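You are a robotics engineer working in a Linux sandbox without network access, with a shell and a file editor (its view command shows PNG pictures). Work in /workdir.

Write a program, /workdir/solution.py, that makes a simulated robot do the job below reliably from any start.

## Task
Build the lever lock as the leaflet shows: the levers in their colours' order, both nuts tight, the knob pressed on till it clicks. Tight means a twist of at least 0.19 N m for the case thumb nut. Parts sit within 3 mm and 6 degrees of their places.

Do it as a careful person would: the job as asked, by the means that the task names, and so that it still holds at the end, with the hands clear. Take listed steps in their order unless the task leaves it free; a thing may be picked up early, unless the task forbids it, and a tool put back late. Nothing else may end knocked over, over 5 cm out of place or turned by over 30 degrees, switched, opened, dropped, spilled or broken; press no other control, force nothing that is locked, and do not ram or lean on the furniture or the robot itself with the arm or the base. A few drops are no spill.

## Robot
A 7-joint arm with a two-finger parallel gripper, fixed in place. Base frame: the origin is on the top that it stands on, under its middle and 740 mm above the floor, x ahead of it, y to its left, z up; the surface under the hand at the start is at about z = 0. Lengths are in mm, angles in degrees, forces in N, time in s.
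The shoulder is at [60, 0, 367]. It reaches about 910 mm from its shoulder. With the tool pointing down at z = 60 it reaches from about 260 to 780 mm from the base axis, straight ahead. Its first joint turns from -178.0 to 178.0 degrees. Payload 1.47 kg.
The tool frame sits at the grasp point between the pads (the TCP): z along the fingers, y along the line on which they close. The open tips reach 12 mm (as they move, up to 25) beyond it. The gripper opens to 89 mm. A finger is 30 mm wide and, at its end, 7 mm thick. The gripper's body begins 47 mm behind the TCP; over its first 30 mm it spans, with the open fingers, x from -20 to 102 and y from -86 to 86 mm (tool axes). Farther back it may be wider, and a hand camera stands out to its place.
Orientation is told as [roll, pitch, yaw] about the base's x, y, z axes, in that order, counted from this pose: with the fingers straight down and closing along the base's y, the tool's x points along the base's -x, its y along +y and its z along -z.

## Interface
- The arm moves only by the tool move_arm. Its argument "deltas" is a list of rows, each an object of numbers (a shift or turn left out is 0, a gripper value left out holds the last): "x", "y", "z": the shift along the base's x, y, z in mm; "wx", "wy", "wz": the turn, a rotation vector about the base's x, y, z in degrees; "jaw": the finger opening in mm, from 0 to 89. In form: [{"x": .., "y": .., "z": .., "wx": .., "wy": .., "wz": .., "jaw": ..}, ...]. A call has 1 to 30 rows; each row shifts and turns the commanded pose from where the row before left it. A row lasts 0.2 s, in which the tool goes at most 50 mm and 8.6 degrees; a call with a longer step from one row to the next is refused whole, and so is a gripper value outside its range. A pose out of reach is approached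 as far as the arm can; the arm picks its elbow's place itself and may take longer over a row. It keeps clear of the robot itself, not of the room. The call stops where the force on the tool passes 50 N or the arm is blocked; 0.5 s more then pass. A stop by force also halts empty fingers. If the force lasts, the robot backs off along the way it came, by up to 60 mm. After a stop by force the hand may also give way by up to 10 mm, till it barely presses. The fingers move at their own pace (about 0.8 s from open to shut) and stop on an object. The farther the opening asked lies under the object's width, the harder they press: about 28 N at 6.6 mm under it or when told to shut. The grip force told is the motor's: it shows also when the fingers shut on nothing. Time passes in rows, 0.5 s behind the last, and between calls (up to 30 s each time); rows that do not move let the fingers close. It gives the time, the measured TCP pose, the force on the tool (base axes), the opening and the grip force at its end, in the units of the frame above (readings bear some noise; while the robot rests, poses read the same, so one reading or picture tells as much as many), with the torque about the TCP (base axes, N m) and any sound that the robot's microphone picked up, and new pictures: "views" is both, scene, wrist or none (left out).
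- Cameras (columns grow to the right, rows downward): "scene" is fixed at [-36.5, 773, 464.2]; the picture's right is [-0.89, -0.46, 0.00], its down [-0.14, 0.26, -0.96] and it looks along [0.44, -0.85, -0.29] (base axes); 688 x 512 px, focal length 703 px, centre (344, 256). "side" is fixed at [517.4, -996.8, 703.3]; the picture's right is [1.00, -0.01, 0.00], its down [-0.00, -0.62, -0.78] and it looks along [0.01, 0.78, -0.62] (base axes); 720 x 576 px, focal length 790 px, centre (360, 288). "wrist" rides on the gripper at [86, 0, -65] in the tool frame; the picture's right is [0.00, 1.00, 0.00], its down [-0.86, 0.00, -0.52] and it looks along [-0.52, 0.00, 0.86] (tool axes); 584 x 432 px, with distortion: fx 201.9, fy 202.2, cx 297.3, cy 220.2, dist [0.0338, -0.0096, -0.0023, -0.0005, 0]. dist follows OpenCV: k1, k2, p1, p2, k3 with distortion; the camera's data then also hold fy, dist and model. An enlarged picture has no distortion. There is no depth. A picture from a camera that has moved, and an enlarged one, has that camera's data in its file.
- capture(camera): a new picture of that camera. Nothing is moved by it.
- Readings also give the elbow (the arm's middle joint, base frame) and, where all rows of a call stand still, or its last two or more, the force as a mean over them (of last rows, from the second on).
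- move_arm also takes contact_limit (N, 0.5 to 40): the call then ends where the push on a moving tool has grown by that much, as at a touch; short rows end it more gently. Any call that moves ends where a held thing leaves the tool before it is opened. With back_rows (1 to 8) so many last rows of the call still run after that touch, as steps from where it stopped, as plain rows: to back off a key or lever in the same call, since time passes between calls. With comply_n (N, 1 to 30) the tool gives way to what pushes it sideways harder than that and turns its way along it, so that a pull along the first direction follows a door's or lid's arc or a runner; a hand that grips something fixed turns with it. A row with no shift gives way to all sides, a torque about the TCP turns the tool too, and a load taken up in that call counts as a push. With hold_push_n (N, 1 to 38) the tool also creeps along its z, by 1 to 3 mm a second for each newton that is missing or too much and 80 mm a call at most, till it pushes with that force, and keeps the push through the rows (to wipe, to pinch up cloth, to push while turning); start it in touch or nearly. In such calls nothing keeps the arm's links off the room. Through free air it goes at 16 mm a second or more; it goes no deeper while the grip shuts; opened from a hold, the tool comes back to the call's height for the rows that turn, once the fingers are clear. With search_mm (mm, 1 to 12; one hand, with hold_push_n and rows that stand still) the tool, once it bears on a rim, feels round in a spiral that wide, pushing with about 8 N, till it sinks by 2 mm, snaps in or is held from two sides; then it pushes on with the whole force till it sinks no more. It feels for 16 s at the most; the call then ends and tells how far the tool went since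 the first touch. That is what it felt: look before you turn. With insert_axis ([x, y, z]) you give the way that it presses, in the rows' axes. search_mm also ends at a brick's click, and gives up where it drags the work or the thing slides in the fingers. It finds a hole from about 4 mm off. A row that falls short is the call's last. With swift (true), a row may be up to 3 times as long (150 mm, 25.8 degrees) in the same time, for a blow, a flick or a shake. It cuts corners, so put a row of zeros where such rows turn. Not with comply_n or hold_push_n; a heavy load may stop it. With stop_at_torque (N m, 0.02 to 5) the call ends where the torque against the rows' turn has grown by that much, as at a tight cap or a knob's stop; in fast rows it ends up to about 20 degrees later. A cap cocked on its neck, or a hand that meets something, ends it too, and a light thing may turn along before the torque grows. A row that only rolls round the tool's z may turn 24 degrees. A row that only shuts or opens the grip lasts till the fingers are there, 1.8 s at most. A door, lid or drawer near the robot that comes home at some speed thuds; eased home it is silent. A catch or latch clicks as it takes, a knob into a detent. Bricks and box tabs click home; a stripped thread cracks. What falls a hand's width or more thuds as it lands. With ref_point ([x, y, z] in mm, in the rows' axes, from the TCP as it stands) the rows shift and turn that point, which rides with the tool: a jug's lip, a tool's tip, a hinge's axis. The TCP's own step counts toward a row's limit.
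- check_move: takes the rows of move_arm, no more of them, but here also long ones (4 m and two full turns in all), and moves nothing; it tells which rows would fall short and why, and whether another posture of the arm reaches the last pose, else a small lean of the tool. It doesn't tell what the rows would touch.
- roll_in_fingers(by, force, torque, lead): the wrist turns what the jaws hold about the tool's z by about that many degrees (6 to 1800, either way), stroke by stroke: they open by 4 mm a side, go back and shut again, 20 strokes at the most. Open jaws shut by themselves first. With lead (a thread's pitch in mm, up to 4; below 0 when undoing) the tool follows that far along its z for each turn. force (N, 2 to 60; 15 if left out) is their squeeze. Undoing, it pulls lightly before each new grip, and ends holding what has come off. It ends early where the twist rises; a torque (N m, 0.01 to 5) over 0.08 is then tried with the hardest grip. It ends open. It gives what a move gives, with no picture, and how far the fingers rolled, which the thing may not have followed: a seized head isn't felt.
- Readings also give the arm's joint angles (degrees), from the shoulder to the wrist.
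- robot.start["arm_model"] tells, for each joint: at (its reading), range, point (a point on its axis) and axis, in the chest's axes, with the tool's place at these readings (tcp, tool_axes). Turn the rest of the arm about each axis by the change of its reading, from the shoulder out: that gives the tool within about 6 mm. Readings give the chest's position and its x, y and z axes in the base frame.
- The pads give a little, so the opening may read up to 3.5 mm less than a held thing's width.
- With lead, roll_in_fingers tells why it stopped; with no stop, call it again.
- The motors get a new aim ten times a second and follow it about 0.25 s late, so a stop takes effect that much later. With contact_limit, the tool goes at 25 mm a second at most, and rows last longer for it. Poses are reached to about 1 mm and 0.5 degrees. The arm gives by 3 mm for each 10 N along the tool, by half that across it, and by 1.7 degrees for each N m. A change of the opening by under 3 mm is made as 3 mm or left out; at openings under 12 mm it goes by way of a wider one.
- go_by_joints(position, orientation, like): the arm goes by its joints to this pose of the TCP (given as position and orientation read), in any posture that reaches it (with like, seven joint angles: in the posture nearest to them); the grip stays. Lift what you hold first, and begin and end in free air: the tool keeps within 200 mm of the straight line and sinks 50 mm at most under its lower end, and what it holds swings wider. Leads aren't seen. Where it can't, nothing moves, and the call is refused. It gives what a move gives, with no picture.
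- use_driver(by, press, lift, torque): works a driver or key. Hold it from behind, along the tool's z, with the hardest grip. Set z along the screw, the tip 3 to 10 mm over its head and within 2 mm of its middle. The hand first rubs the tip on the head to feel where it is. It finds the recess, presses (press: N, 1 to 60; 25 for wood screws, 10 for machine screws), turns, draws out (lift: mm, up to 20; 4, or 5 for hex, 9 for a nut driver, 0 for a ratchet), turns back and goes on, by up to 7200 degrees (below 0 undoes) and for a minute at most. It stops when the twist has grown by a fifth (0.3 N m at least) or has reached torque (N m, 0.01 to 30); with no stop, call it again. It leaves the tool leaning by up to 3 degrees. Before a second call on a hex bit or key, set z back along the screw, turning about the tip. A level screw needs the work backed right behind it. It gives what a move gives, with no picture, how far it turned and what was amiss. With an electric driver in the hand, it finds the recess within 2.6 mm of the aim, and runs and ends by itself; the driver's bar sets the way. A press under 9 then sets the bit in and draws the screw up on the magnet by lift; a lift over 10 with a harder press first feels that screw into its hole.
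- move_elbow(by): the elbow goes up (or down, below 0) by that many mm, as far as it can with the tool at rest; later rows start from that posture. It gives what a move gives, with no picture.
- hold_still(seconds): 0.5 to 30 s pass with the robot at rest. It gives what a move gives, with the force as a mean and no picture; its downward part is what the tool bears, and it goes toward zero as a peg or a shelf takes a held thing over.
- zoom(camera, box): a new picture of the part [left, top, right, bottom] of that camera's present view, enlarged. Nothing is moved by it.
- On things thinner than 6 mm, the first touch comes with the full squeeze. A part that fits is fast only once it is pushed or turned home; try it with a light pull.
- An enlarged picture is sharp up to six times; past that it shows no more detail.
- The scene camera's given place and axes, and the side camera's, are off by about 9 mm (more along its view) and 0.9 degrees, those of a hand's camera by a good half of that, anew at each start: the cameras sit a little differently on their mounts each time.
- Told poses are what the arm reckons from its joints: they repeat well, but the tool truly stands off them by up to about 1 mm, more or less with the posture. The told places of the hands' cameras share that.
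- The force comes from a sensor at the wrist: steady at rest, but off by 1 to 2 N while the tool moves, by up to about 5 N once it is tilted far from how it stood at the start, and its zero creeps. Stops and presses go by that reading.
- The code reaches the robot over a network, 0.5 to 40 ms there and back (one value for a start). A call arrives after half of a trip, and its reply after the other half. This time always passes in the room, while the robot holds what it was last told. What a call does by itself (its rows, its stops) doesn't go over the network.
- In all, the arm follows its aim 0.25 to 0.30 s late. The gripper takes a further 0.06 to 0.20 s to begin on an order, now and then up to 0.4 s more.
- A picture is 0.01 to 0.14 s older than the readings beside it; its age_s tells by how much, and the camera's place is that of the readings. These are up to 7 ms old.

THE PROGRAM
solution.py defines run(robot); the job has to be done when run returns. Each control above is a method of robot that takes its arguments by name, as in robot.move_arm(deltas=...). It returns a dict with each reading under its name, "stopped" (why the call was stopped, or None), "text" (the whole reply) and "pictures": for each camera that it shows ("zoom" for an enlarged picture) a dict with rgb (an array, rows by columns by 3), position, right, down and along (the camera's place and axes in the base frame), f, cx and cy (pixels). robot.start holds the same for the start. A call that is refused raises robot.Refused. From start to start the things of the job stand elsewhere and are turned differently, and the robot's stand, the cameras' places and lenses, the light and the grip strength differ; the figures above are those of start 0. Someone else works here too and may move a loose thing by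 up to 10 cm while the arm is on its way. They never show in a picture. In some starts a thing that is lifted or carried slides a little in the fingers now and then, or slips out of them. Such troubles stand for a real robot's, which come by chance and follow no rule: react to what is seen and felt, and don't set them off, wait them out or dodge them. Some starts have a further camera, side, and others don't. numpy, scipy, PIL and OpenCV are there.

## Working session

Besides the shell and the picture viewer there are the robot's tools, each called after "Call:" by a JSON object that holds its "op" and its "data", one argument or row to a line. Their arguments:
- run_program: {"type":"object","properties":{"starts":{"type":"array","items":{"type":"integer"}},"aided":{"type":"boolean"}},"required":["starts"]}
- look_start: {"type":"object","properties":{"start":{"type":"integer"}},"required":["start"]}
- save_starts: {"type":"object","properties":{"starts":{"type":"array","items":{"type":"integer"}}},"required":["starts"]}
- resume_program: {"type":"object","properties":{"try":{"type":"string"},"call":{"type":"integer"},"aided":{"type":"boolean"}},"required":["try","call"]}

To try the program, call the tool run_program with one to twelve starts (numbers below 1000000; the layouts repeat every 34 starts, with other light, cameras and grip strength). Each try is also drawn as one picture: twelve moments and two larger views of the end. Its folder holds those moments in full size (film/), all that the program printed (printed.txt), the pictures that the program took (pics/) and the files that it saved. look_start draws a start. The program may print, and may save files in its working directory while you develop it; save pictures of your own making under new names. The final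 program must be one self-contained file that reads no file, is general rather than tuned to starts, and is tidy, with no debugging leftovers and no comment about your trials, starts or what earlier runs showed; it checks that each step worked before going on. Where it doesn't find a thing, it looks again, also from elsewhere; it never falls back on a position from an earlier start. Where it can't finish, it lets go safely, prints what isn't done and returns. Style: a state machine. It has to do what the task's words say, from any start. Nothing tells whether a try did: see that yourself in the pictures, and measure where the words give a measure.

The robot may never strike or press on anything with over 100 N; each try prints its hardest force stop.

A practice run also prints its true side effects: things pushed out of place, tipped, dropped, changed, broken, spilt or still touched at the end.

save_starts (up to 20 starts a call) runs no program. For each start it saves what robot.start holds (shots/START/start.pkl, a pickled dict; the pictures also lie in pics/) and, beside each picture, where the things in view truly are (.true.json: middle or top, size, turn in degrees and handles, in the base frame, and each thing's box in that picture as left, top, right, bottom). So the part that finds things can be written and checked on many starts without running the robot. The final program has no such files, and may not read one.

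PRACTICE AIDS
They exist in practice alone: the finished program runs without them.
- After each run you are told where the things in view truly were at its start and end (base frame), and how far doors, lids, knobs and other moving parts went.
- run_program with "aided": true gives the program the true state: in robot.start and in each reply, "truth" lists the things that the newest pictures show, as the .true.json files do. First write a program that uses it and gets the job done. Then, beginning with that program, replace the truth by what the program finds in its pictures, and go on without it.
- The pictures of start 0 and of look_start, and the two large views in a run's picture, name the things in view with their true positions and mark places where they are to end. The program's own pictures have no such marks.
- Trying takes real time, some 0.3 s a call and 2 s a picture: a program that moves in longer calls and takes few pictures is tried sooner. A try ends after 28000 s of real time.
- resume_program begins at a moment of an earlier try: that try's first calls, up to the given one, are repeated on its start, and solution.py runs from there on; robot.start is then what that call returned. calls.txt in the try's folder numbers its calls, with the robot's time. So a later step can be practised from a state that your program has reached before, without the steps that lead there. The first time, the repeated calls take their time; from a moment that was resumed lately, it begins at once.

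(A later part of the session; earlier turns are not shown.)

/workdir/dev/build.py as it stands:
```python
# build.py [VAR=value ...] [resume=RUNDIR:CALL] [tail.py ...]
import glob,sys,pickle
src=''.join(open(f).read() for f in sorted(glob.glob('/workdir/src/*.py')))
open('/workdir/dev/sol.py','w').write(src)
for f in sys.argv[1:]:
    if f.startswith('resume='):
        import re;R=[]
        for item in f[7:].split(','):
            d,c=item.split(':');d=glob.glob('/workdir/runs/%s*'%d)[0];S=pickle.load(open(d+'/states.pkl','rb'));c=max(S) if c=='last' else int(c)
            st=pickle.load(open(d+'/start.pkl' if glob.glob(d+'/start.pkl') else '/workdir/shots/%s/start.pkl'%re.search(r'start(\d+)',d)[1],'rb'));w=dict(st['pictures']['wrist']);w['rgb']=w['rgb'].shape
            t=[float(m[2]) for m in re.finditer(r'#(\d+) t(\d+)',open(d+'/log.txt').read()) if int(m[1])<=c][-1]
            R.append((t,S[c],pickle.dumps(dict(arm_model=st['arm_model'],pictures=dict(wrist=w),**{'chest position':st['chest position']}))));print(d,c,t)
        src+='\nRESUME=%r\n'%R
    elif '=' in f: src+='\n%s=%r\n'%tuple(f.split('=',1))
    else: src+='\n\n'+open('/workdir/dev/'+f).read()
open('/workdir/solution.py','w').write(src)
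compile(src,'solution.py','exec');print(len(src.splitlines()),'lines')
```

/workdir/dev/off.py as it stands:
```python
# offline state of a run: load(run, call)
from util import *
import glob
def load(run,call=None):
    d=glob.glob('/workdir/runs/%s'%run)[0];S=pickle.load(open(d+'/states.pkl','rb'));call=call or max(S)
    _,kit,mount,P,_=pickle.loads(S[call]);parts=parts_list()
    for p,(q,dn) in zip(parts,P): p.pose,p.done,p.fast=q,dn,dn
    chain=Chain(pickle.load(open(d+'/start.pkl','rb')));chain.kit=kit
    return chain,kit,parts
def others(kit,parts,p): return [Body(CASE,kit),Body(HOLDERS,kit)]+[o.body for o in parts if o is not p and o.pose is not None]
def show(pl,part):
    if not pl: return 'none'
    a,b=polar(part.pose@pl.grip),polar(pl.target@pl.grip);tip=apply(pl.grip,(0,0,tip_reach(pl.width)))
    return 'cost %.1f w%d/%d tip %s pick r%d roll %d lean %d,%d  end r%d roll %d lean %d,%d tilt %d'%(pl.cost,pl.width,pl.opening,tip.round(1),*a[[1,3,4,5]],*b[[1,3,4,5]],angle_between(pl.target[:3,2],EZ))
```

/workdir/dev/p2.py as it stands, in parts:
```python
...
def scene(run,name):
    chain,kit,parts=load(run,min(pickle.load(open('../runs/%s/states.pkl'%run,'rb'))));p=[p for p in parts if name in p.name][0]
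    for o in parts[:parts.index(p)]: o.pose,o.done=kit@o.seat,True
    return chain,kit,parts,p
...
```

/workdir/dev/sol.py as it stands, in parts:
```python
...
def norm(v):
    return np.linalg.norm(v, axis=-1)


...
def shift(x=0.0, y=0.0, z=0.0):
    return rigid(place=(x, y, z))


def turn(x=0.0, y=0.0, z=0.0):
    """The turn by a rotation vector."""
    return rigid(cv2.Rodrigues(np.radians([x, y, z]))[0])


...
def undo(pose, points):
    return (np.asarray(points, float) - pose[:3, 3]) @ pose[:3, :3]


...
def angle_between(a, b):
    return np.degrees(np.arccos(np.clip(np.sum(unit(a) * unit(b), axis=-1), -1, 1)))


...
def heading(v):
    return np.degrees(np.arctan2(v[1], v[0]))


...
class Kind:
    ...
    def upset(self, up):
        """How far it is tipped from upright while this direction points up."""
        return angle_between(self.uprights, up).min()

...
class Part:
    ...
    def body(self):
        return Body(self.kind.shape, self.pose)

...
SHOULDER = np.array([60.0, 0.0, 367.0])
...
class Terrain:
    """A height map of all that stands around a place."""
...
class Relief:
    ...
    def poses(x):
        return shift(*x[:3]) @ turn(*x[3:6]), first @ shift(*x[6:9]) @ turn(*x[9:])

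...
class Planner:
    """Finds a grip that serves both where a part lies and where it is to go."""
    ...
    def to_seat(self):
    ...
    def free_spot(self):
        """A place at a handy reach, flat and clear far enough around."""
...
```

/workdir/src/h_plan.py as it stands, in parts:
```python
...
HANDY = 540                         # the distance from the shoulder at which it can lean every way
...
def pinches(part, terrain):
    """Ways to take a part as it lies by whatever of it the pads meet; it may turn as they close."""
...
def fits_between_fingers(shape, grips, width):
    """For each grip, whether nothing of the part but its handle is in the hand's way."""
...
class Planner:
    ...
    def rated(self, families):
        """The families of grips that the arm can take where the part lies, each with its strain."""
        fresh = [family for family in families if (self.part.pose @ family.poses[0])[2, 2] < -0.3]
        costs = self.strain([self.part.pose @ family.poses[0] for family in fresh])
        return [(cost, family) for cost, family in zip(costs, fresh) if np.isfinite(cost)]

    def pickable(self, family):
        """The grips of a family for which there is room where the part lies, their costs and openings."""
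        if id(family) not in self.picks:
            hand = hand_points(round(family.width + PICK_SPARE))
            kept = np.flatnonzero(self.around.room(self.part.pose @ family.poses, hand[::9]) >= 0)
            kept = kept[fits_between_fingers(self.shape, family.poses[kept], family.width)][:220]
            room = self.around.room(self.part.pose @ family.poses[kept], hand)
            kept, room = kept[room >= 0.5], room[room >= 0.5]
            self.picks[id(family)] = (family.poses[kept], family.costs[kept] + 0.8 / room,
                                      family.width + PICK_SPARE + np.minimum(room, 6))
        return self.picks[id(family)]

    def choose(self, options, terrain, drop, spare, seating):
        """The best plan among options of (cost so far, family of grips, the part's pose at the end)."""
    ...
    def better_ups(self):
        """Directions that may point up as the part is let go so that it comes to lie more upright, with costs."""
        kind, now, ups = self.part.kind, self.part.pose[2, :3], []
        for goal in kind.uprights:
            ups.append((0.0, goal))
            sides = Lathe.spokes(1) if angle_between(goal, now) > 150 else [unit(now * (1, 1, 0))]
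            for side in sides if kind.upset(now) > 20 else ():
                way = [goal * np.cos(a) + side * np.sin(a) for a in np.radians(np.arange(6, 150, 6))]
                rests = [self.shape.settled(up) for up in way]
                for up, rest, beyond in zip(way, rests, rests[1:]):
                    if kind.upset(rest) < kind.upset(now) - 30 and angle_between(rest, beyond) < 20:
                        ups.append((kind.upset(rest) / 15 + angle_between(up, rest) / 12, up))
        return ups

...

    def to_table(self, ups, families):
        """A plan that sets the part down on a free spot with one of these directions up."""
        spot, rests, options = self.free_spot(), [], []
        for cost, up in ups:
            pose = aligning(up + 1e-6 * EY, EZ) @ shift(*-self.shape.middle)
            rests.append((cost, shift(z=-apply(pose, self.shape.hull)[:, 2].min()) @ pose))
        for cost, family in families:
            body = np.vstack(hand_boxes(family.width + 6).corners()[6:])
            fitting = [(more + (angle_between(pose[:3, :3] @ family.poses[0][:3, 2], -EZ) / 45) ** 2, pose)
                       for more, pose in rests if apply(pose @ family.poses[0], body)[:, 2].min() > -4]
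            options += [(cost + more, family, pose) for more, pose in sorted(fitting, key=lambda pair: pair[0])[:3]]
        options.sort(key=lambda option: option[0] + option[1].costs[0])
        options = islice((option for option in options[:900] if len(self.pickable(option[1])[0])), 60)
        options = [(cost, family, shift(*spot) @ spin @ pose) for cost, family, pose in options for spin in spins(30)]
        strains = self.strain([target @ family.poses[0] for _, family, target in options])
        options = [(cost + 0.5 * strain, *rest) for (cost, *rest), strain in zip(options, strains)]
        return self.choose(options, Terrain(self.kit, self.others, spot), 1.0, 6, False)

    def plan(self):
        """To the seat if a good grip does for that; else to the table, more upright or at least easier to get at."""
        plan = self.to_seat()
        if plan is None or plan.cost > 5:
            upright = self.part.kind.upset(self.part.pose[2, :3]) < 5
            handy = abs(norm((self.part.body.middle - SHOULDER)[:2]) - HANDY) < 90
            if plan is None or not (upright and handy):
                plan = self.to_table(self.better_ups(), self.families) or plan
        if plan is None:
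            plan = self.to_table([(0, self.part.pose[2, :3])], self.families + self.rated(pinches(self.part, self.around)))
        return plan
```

```bash
cd /workdir/dev; sed -i "s/^    for o in parts\[:parts.index(p)\]: o.pose,o.done=kit@o.seat,True/&\n    parts=[o for o in parts if o.pose is not None or o is p]/" p2.py; (timeout 550 python3 p2.py 1 7 dead red follower curtain latch > /tmp/o1 2>&1 & timeout 550 python3 p2.py 2 7 keep cover first spindle knob key > /tmp/o2 2>&1; wait); cat /tmp/o1 /tmp/o2 | sed 's/ 0s//g; s/ 1s//g; s/  */ /g; s/-0\. /0 /g' | cut -c1-150
```

```text
BAD dead r329 up[ 0. -0.6 -0.8] T41 c8.4 L54>48 j57 5s | T0 c1.2 L10>10 j25 | T0 c1.2 L10>10 j25 | T0 c1.2 L10>10 j25 | T0 c1.2 L10>10 j25 | LOOP
ok dead r449 up[ 0. -1. -0.] T41 c6.4 L1>48 j19 | seat c2.7 L0>0 j24
ok dead r450 up[ 0. -0.6 -0.8] T145* c1.6 L0>0 j15 2s | T41 c8.7 L55>48 j36 2s | seat c2.8 L0>0 j19
ok dead r541 up[0. 0. 1.] seat c2.9 L0>0 j22
ok dead r630 up[ 0. 1. -0.] T42 c6.4 L0>47 j41 2s | seat c5.4 L10>10 j9
ok dead r587 up[ 0. -1. -0.1] T47 c6.6 L2>42 j35 2s | seat c2.8 L0>0 j34
ok dead r690 up[-0.1 -0.2 -1. ] T90 c10.6 L35>50 j28 2s | T42 c8.3 L0>48 j22 2s | seat c4.7 L0>0 j7
BAD red r311 up[ 0. 0. -1.] NONE
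BAD red r368 up[ 0. -1. 0.] T89* c2.3 L15>15 j30 | T89* c1.7 L0>0 j26 2s | T89* c1.7 L0>0 j26 2s | T89* c1.7 L0>0 j26 | T89* c1.7 L0>0 j26 2s | LOOP
BAD red r799 up[ 0. 0. -1.] NONE
ok red r254 up[0 0 1.] T0 c4.5 L10>10 j14 | seat c2.8 L0>0 j18
BAD red r428 up[0 0. -1.] T179* c3.7 L0>0 j14 2s | T179* c3.2 L0>0 j27 2s | T179* c3.2 L0>0 j27 2s | T179* c3.2 L0>0 j27 2s | T179* c3.2 L0>0 j27 3s |
BAD red r768 up[0. 0. 1.] T0 c4.1 L9>10 j22 | T0 c2.3 L0>0 j38 | T0 c2.3 L0>0 j38 | T0 c2.3 L0>0 j38 | T0 c2.3 L0>0 j38 | LOOP
BAD red r331 up[0 0. 1.] T0 c4.0 L9>10 j15 | T0 c4.0 L10>10 j16 ref1 | T0 c4.0 L10>10 j16 ref1 | T0 c4.0 L10>10 j16 ref1 | T0 c4.0 L10>10 j16 ref1 | L
ok follower r782 up[ 0.9 -0.3 0 ] T90* c2.9 L14>15 j19 2s | T23 c7.2 L4>66 j34 | seat c1.0 L0>0 j18
ok follower r374 up[1. 0.2 0. ] T30 c11.8 L19>40 j-30 3s ref3 | seat c1.4 L9>9 j26
ok follower r394 up[-0.3 -1. 0 ] T29 c5.9 L20>40 j13 3s ref1 | seat c1.2 L0>0 j18
ok follower r342 up[ 0.9 -0.4 0 ] T23 c7.4 L13>56 j15 | seat c1.2 L0>0 j18 2s
ok follower r409 up[0. 0. 1.] seat c1.8 L9>9 j26 2s
ok follower r332 up[-0.3 -1. 0 ] T29 c8.3 L13>60 j15 2s ref1 | seat c1.2 L0>0 j16 2s
ok follower r267 up[0 0. -1.] T102 c10.6 L40>37 j14 4s | T35 c5.7 L20>34 j42 2s | seat c1.2 L0>0 j16 2s
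ok curtain r573 up[-0.6 -0.8 0 ] T11 c6.8 L40>38 j78 2s | seat c1.3 L0>0 j23 2s
ok curtain r354 up[-1. 0.2 0. ] T24 c7.0 L9>56 j23 2s | seat c1.3 L0>0 j22 2s
ok curtain r659 up[-0.8 0.6 0. ] T12 c5.3 L40>38 j64 2s | seat c1.6 L0>0 j18 2s
ok curtain r341 up[-0.9 0.4 0 ] T24 c6.2 L11>56 j23 2s | seat c1.3 L0>0 j21 2s
ok curtain r733 up[-0.1 -1. 0 ] T11 c6.2 L30>48 j45 | seat c1.5 L0>0 j19 2s
ok curtain r647 up[-0.9 0.4 0 ] T12 c5.2 L40>38 j45 3s | seat c1.3 L0>0 j18
ok curtain r601 up[ 0. 0 1.] seat c2.1 L0>0 j23 2s
ok latch r667 up[0. 0. 1.] seat c3.4 L10>10 j11
ok latch r783 up[0 0 1.] T0* c8.3 L29>29 j9 | seat c3.0 L0>0 j24
ok latch r461 up[0 -1. -0.] T47 c6.9 L1>42 j20 3s | seat c1.9 L0>0 j20
ok latch r424 up[0 1. -0.] T42 c7.2 L8>48 j26 | seat c3.2 L9>10 j13
ok latch r244 up[0. 0. 1.] seat c3.2 L9>9 j10
ok latch r363 up[0 0. 1.] seat c2.4 L10>9 j23
ok latch r747 up[ 0.1 0. -1. ] T131 c12.4 L14>51 j34 2s | T36 c7.9 L40>54 j14 | seat c3.0 L0>0 j24
BAD keep r420 up[ 1. 0. -0.] T90 c1.1 L9>9 j22 6s | T90 c0.8 L0>0 j26 3s | T90 c0.8 L0>0 j26 3s | T90 c0.8 L0>0 j26 3s | T90 c0.8 L0>0 j26 3s | LOOP
ok keep r494 up[-1. 0 -0.] T23 c6.9 L0>66 j23 | seat c2.4 L0>0 j30
ok keep r617 up[0 0. 1.] seat c2.3 L0>0 j27
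ok keep r614 up[0 0. -1.] T90 c10.6 L40>50 j63 5s | T0 c4.4 L49>40 j40 3s | seat c2.3 L0>0 j32
ok keep r587 up[0 0. -1.] T90 c10.7 L40>49 j31 5s | T0 c4.5 L50>39 j48 3s | seat c2.4 L0>0 j24
ok keep r630 up[-1. 0. -0.] T24 c7.2 L9>66 j57 | seat c2.4 L0>0 j30
BAD keep r549 up[1. 0. 0.] T89 c0.9 L0>0 j27 4s | T89 c0.9 L0>0 j27 3s | T89 c0.9 L0>0 j27 2s | T89 c0.9 L0>0 j27 3s | T89 c0.9 L0>0 j27 3s | LOOP
ok cover r299 up[0 0 1.] seat c2.4 L9>10 j11
BAD cover r799 up[0. 0. 1.] NONE
BAD cover r765 up[ 0. 0. -1.] NONE
ok cover r305 up[ 0. 0 1.] seat c1.3 L9>9 j16
ok cover r796 up[0 0. 1.] seat c3.2 L30>29 j26
BAD cover r556 up[ 0. 0 -1.] NONE
BAD cover r327 up[0 0 -1.] NONE
ok first r369 up[0 0. -1.] T101 c12.8 L19>58 j40 2s | T48 c6.6 L10>32 j23 2s | seat c1.0 L0>0 j26
ok first r654 up[ 0. 0 -1.] T95 c13.9 L20>64 j72 2s | T42 c6.4 L9>38 j25 2s | seat c1.0 L0>0 j26 2s
ok first r338 up[0 0 -1.] T102 c12.8 L19>57 j22 2s | T29 c5.8 L30>30 j30 2s | seat c1.0 L0>0 j25
ok first r692 up[-0.7 0.7 0 ] T24 c7.0 L2>66 j55 | seat c1.0 L0>0 j26
ok first r748 up[0 0 1.] T0 c1.9 L9>9 j16 | seat c1.0 L0>0 j25
ok first r720 up[0. 0. 1.] T0 c1.5 L9>9 j17 2s | seat c1.0 L0>0 j27 2s
ok first r557 up[ 0. 0 1.] seat c1.0 L0>0 j29 2s
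ok spindle r515 up[ 0. -1. 0.] T0 c6.0 L27>60 j70 | seat c0.8 L0>0 j18
ok spindle r495 up[-0.7 -0.7 0. ] T89* c1.5 L0>0 j20 2s | T0 c5.7 L59>30 j82 | seat c0.9 L0>0 j22
ok spindle r439 up[-0.8 0.6 0. ] T89* c1.6 L0>0 j14 2s | T0 c6.8 L40>49 j45 | seat c0.8 L0>0 j22
ok spindle r644 up[-1. 0. 0.] T0 c11.4 L37>50 j-24 | seat c0.8 L0>0 j18
ok spindle r637 up[0.3 1. 0. ] T88* c1.6 L0>0 j26 2s | T0 c5.8 L58>29 j61 | seat c0.8 L0>0 j23
ok spindle r264 up[0 -1. 0.] T87* c2.3 L14>15 j17 2s | seat c8.4 L27>59 j26
ok spindle r732 up[-0.9 -0.5 0. ] T89* c2.5 L14>14 j19 3s ref1 | T0 c6.0 L29>60 j25 | seat c0.8 L0>0 j25
ok knob r631 up[ 0. 0 -1.] T90 c11.4 L30>60 j76 3s | T18 c5.9 L29>42 j23 2s | seat c1.3 L0>0 j25
ok knob r265 up[ 0.9 -0.4 0.3] seat c4.6 L37>40 j25 ref1
ok knob r646 up[-0.5 -0.8 0.3] seat c5.0 L12>60 j41
ok knob r593 up[ 0.1 -0.9 0.3] seat c4.3 L22>49 j45 2s
ok knob r350 up[-0.8 0.6 0. ] T0 c4.5 L38>49 j63 2s | seat c1.3 L0>0 j25
ok knob r359 up[0 0 -1.] T95 c11.3 L30>54 j31 2s | T0 c5.1 L30>59 j47 2s | seat c1.3 L0>0 j22
ok knob r724 up[ 0.7 -0.7 0.3] T17 c6.2 L7>62 j49 | seat c1.3 L0>0 j25
ok key r339 up[ 0. 1. -0.] T90* c4.5 L14>15 j17 | T0 c6.3 L30>59 j87 | seat c1.2 L0>0 j28
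ok key r723 up[-1. -0.2 0.2] T0 c3.6 L42>40 j28 | seat c1.0 L0>0 j33
ok key r432 up[ 0. 1. -0.] T90 c2.3 L0>0 j11 | T0 c12.1 L30>59 j-30 | seat c1.1 L0>0 j29
ok key r622 up[-0.9 -0.4 0.1] T0 c3.9 L38>50 j20 | seat c0.9 L0>0 j32
BAD key r385 up[0 1. -0.] T90 c2.4 L0>0 j12 | T90 c1.7 L0>0 j21 2s ref1 | T90 c1.7 L0>0 j21 2s ref1 | T90 c1.7 L0>0 j21 2s ref1 | T90 c1.7 L0>0 j21 2s
ok key r680 up[0 -1. 0.] T0 c6.6 L29>60 j0 | seat c0.7 L0>0 j33
ok key r491 up[ 0. 1. -0.] T90 c3.1 L1>1 j18 | T0 c12.0 L30>59 j-29 | seat c1.1 L0>0 j32
```

```bash
cd /workdir/dev; cat > a_.py <<'E'
from p2 import *
for run in RUNS:
  for name in('dead','red'):
    chain,kit,parts,p=scene(run,name);sh=p.kind.shape;pl=Planner(chain,kit,others(kit,parts,p),p,[]);spot=pl.free_spot();o=[]
    for yaw in range(0,360,60):
        p.pose=shift(*spot)@turn(z=yaw)@shift(*-sh.middle*(1,1,0));a=Planner(chain,kit,others(kit,parts,p),p,[]).to_seat();o.append(a and round(a.cost,1))
    print(run,name,undo(kit,spot).round(),*o)
E
python3 a_.py
```

```text
021_start2 dead [ 150. -260.   -0.] 2.6 2.7 2.9 4.6 2.7 2.6
021_start2 red [ 150. -260.   -0.] 2.8 2.8 2.9 6.1 2.9 2.8
021_start6 dead [ 130. -260.   -0.] 2.7 3.1 6.9 2.9 2.7 2.7
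021_start6 red [ 120. -240.   -0.] 2.8 3.3 7.0 2.9 2.8 2.8
021_start8 dead [-130. -260.    0.] 3.7 4.3 5.5 4.3 3.7 3.5
021_start8 red [-150.   90.   11.] 3.3 4.4 4.0 6.4 4.0 3.5
021_start10 dead [ -60. -260.    0.] 2.9 3.5 6.2 3.6 2.9 2.8
021_start10 red [ -20. -210.    0.] 2.8 3.0 5.7 3.2 2.8 2.8
021_start13 dead [ 160. -260.    0.] 2.7 3.1 5.4 2.9 2.8 2.7
021_start13 red [ 160. -260.    0.] 2.8 2.9 6.8 2.9 2.8 2.8
021_start14 dead [ 110. -260.    0.] 2.7 3.0 4.8 2.9 2.8 2.7
021_start14 red [ 110. -260.    0.] 2.8 3.0 6.4 2.9 2.8 2.8
021_start22 dead [  80. -260.    0.] 3.1 3.7 4.6 4.0 3.2 2.9
021_start22 red [ 110. -260.    0.] 2.9 3.4 4.1 3.6 3.0 2.8
021_start28 dead [-170. -260.    0.] 3.6 4.5 6.9 4.2 3.6 3.6
021_start28 red [  60. -260.   -0.] 2.8 2.9 None 2.9 2.8 2.8
```

```bash
cd /workdir && dev/E <<'E'
sub('src/h_plan.py','''            kept = kept[fits_between_fingers(self.shape, family.poses[kept], family.width)][:220]
''','''            kept = kept[fits_between_fingers(self.shape, family.poses[kept], family.width)]
            kept = np.r_[kept[:110], kept[110::max(len(kept) // 110, 1)]]
''','''key=lambda pair: pair[0])[:3]]''','''key=lambda pair: pair[0])[:5]]''','''options[:900] if len(self.pickable(option[1])[0])), 60)''','''options[:1500] if len(self.pickable(option[1])[0])), 120)''',
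'''        options = [(cost + 0.5 * strain, *rest) for (cost, *rest), strain in zip(options, strains)]
        return self.choose(options, Terrain(self.kit, self.others, spot), 1.0, 6, False)''','''        options = [(cost + 0.5 * strain + self.askew(target), family, target)
                   for (cost, family, target), strain in zip(options, strains)]
        return self.choose(options, Terrain(self.kit, self.others, spot), 1.0, 6, False)''',
'''    def to_table(self, ups, families):''','''    def askew(self, pose):
        """How badly a part is turned for the next grip: it is best like in its seat or, lying down, crosswise."""
        kind, seat, azimuth = self.part.kind, self.kit @ self.part.seat, heading(pose[:3, 3] - SHOULDER)
        if kind.upset(pose[2, :3]) > 55:
            return abs((turn(z=-azimuth) @ pose)[0, 2])
        seat = turn(z=azimuth - heading(seat[:3, 3] - SHOULDER)) @ seat
        return min(angle_between(seat[:3, 0], pose[:3, :3] @ twin[:3, 0]) for twin in kind.twins) / 120

    def to_table(self, ups, families):''','''        for goal in kind.uprights:
''','''        for goal in kind.uprights if min(map(kind.upset, kind.rests)) < 5 else ():
''')
cut('src/h_plan.py','    def plan(self):',None,'''    def plan(self):
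        """To the seat if a good grip does for that; else to the table, more upright or at least easier to get at."""
        part, up = self.part, self.part.pose[2, :3]
        plans = [self.to_seat()]
        if not any(plan and plan.cost < 5 for plan in plans) and part.kind.upset(up) > 5:
            plans.append(self.to_table(self.better_ups(), self.families))
        best = min(filter(None, plans), key=lambda plan: plan.cost + 1.5 * (not plan.seating), default=None)
        handy = abs(norm((part.body.middle - SHOULDER)[:2]) - HANDY) < 80 and self.askew(part.pose) < 0.6
        if best is None or (best.cost > 8.5 and not handy):
            return self.to_table([(0, up)], self.families + self.rated(pinches(part, self.around))) or best
        return best
''')
E
python3 dev/build.py; cd dev; (timeout 570 python3 p2.py 3 9 dead follower keep > /tmp/o1 2>&1 & timeout 570 python3 p2.py 4 8 spindle key latch knob > /tmp/o2 2>&1; wait); cat /tmp/o1 /tmp/o2 | sed 's/ [0-4]s//g; s/  */ /g; s/-0\. /0 /g' | grep -v "\] seat c[0-4]" | cut -c1-130
```

```text
2143 lines
ok dead r645 up[0 -1. 0.] T41 c6.5 L0>48 j30 | seat c2.8 L0>0 j19
ok dead r437 up[0 -1. -0.] T41 c7.1 L9>48 j28 | seat c2.7 L0>0 j24
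ok dead r314 up[0 -1. 0.] T41 c7.3 L10>48 j15 | seat c2.7 L0>0 j28
ok dead r754 up[ 0. -1. -0.] T92* c4.8 L14>14 j17 | T41 c7.4 L10>48 j15 | seat c3.4 L9>9 j21
ok dead r572 up[-1. 0 0.] T89 c2.9 L0>0 j36 | T0 c4.6 L59>30 j23 | seat c2.6 L0>0 j29
ok dead r340 up[-1. 0. -0.] T18 c7.2 L40>32 j29 | seat c3.0 L0>0 j15
ok dead r267 up[0 -1. 0.] T41 c6.7 L10>48 j18 | seat c2.6 L0>0 j29
ok follower r259 up[-0.1 0.7 -0.7] T135 c1.2 L15>15 j16 | T48 c8.0 L55>33 j57 | seat c1.3 L0>0 j14
ok follower r645 up[-1. 0.2 0. ] T24 c7.5 L9>56 j49 | seat c1.2 L0>0 j16
ok follower r425 up[ 0.8 -0.6 0. ] seat c8.1 L60>29 j49
ok follower r248 up[-0.3 0.7 -0.7] T133 c1.3 L15>15 j7 | T42 c9.0 L53>38 j65 | seat c1.0 L0>0 j19
ok follower r283 up[ 0. 0. -1.] T179 c1.2 L9>9 j13 5s | T108 c10.9 L30>41 j54 | seat c5.9 L60>30 j14
ok follower r288 up[-0.6 -0.8 0. ] T89* c2.4 L14>14 j22 | T0 c6.6 L60>30 j16 | seat c1.3 L0>0 j14
ok follower r283 up[-0.4 -0.9 0. ] T11 c5.5 L30>48 j36 | seat c1.1 L0>0 j18
ok follower r584 up[ 1. -0.3 0. ] T0 c5.2 L59>30 j60 | seat c1.4 L9>9 j26
ok follower r448 up[-1. 0.2 0. ] T30 c7.3 L19>40 j30 | seat c1.3 L0>0 j14
ok keep r723 up[-1. 0 0.] T89* c11.6 L29>29 j6 | T23 c7.5 L0>66 j27 | seat c2.5 L0>0 j24
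BAD keep r587 up[ 1. 0 -0.] T90 c1.0 L0>0 j27 | T90 c1.0 L0>0 j27 | T90 c1.0 L0>0 j27 | T90 c1.0 L0>0 j27 | T90 c1.0 L0>0 j27 | LO
ok keep r247 up[ 0. 0 -1.] T179 c1.8 L20>20 j19 6s | T95 c11.3 L20>64 j70 | T0 c4.7 L50>39 j69 | seat c2.3 L0>0 j32
BAD keep r726 up[1. 0. 0.] NONE
ok keep r417 up[0 0. -1.] T179 c1.1 L0>0 j13 | T96 c11.3 L20>63 j72 | T0 c4.5 L50>40 j48 | seat c2.3 L0>0 j38
ok keep r239 up[-1. 0. 0.] T24 c8.5 L9>66 j12 | seat c2.3 L0>0 j37
ok spindle r598 up[-0.8 -0.6 0. ] seat c8.1 L39>49 j58
ok spindle r428 up[-1. 0.2 0. ] seat c8.2 L38>50 j37
BAD spindle r737 up[-0.8 0.6 0. ] T89* c2.9 L14>15 j10 | T89* c1.6 L0>0 j34 | T89* c1.6 L0>0 j34 | T89* c1.6 L0>0 j34 | T89* c1.6 
ok spindle r773 up[1. 0.2 0. ] T88* c3.6 L14>14 j11 | seat c8.2 L38>49 j56
ok spindle r592 up[-0.4 -0.9 0. ] T89* c2.0 L0>0 j28 | seat c8.2 L39>50 j13
ok spindle r261 up[-0.6 0.8 0 ] T90* c2.6 L14>15 j18 | seat c8.2 L40>49 j62
ok spindle r672 up[-0.7 0.7 0. ] T89* c1.7 L0>0 j34 | seat c7.8 L39>50 j56
ok spindle r444 up[ 1. -0.2 0. ] T88* c1.8 L0>0 j16 | seat c8.2 L38>50 j48
BAD key r578 up[-1. -0.1 0.2] T81 c0.9 L4>4 j18 | T81 c1.0 L4>4 j18 | T81 c1.0 L4>4 j18 | T81 c1.0 L4>4 j18 | T81 c1.0 L4>4 j18 | 
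BAD key r287 up[ 0. 1. -0.] T90 c3.2 L9>9 j10 | T90 c2.5 L9>9 j29 | T90 c2.5 L9>9 j29 | T90 c2.5 L9>9 j29 | T90 c2.5 L9>9 j29 | LO
ok key r658 up[ 0. 1. -0.] T90 c1.9 L0>0 j28 | seat c5.9 L50>39 j70
ok key r338 up[-1. 0. 0.2] T81 c1.1 L11>11 j22 | seat c7.5 L61>20 j7
ok key r678 up[ 1. -0.3 0. ] T89 c1.5 L15>15 j26 | seat c4.5 L41>49 j90
ok key r424 up[ 0. 1. -0.] T90 c2.3 L1>1 j11 | seat c5.9 L50>40 j69
ok key r777 up[ 0. -1. -0.] seat c5.6 L50>39 j31
ok key r373 up[ 0. 1. -0.] T90 c2.5 L9>9 j19 | seat c6.8 L50>40 j67
ok latch r436 up[ 0. 1. -0.3] T48 c7.4 L20>42 j20 | seat c1.9 L0>0 j20
BAD latch r762 up[0 -1. -0.] NONE
ok latch r571 up[0 -1. -0.] T47 c7.0 L1>42 j34 | seat c1.9 L0>0 j23
ok latch r242 up[0 1. -0.] T90 c1.7 L11>11 j13 | T42 c7.7 L8>48 j20 | seat c1.9 L0>0 j23
ok latch r478 up[0 1. -0.] T48 c7.5 L1>42 j23 | seat c3.0 L9>10 j11
ok knob r671 up[ 0. 0 -1.] T179* c1.6 L0>0 j37 | T78 c11.0 L60>41 j66 | seat c3.8 L42>29 j55
ok knob r598 up[ 0. 0 -1.] T96 c11.2 L39>43 j53 | seat c5.4 L40>49 j44
ok knob r612 up[ 0.1 -0.9 0.3] seat c5.0 L23>49 j56
ok knob r578 up[ 0. 0 -1.] T90 c11.3 L49>40 j51 | seat c4.7 L58>29 j64
ok knob r602 up[ 0.1 -1. 0. ] T0 c5.3 L28>60 j82 | seat c1.3 L0>0 j25
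```

```bash
cd /workdir && ls && wc -l src/*.py && ls dev && ls runs 2>/dev/null | tail -5
```

```text
dev
pics
runs
shots
solution.py
src
start0
   150 src/a_head.py
   267 src/b_solids.py
   226 src/c_models.py
   154 src/d_vision.py
   220 src/e_arm.py
    56 src/f_world.py
   255 src/g_find.py
   215 src/h_plan.py
   187 src/i_work.py
   413 src/j_job.py
  2143 total
E
I
L
S
a_.py
ba.py
base0.py
build.py
e1.py
e2.py
e3.py
e4.py
ed.py
f1.py
f2.py
f3.py
f4.py
f5.py
fd2.py
fd3.py
fitdims.py
he_006_start17.npy
he_007_start22.npy
meas.py
off.py
p1.py
p2.py
s.png
s2.png
shapes_p.py
sheet.py
show.py
sol.py
t2.py
t3.py
t_exp.py
t_log.py
t_nut.py
t_shelf.py
t_stop.py
t_survey.py
tags.py
truths.py
util.py
w0.pkl
w10.pkl
w13.pkl
w14.pkl
021_start2
021_start22
021_start28
021_start6
021_start8
```

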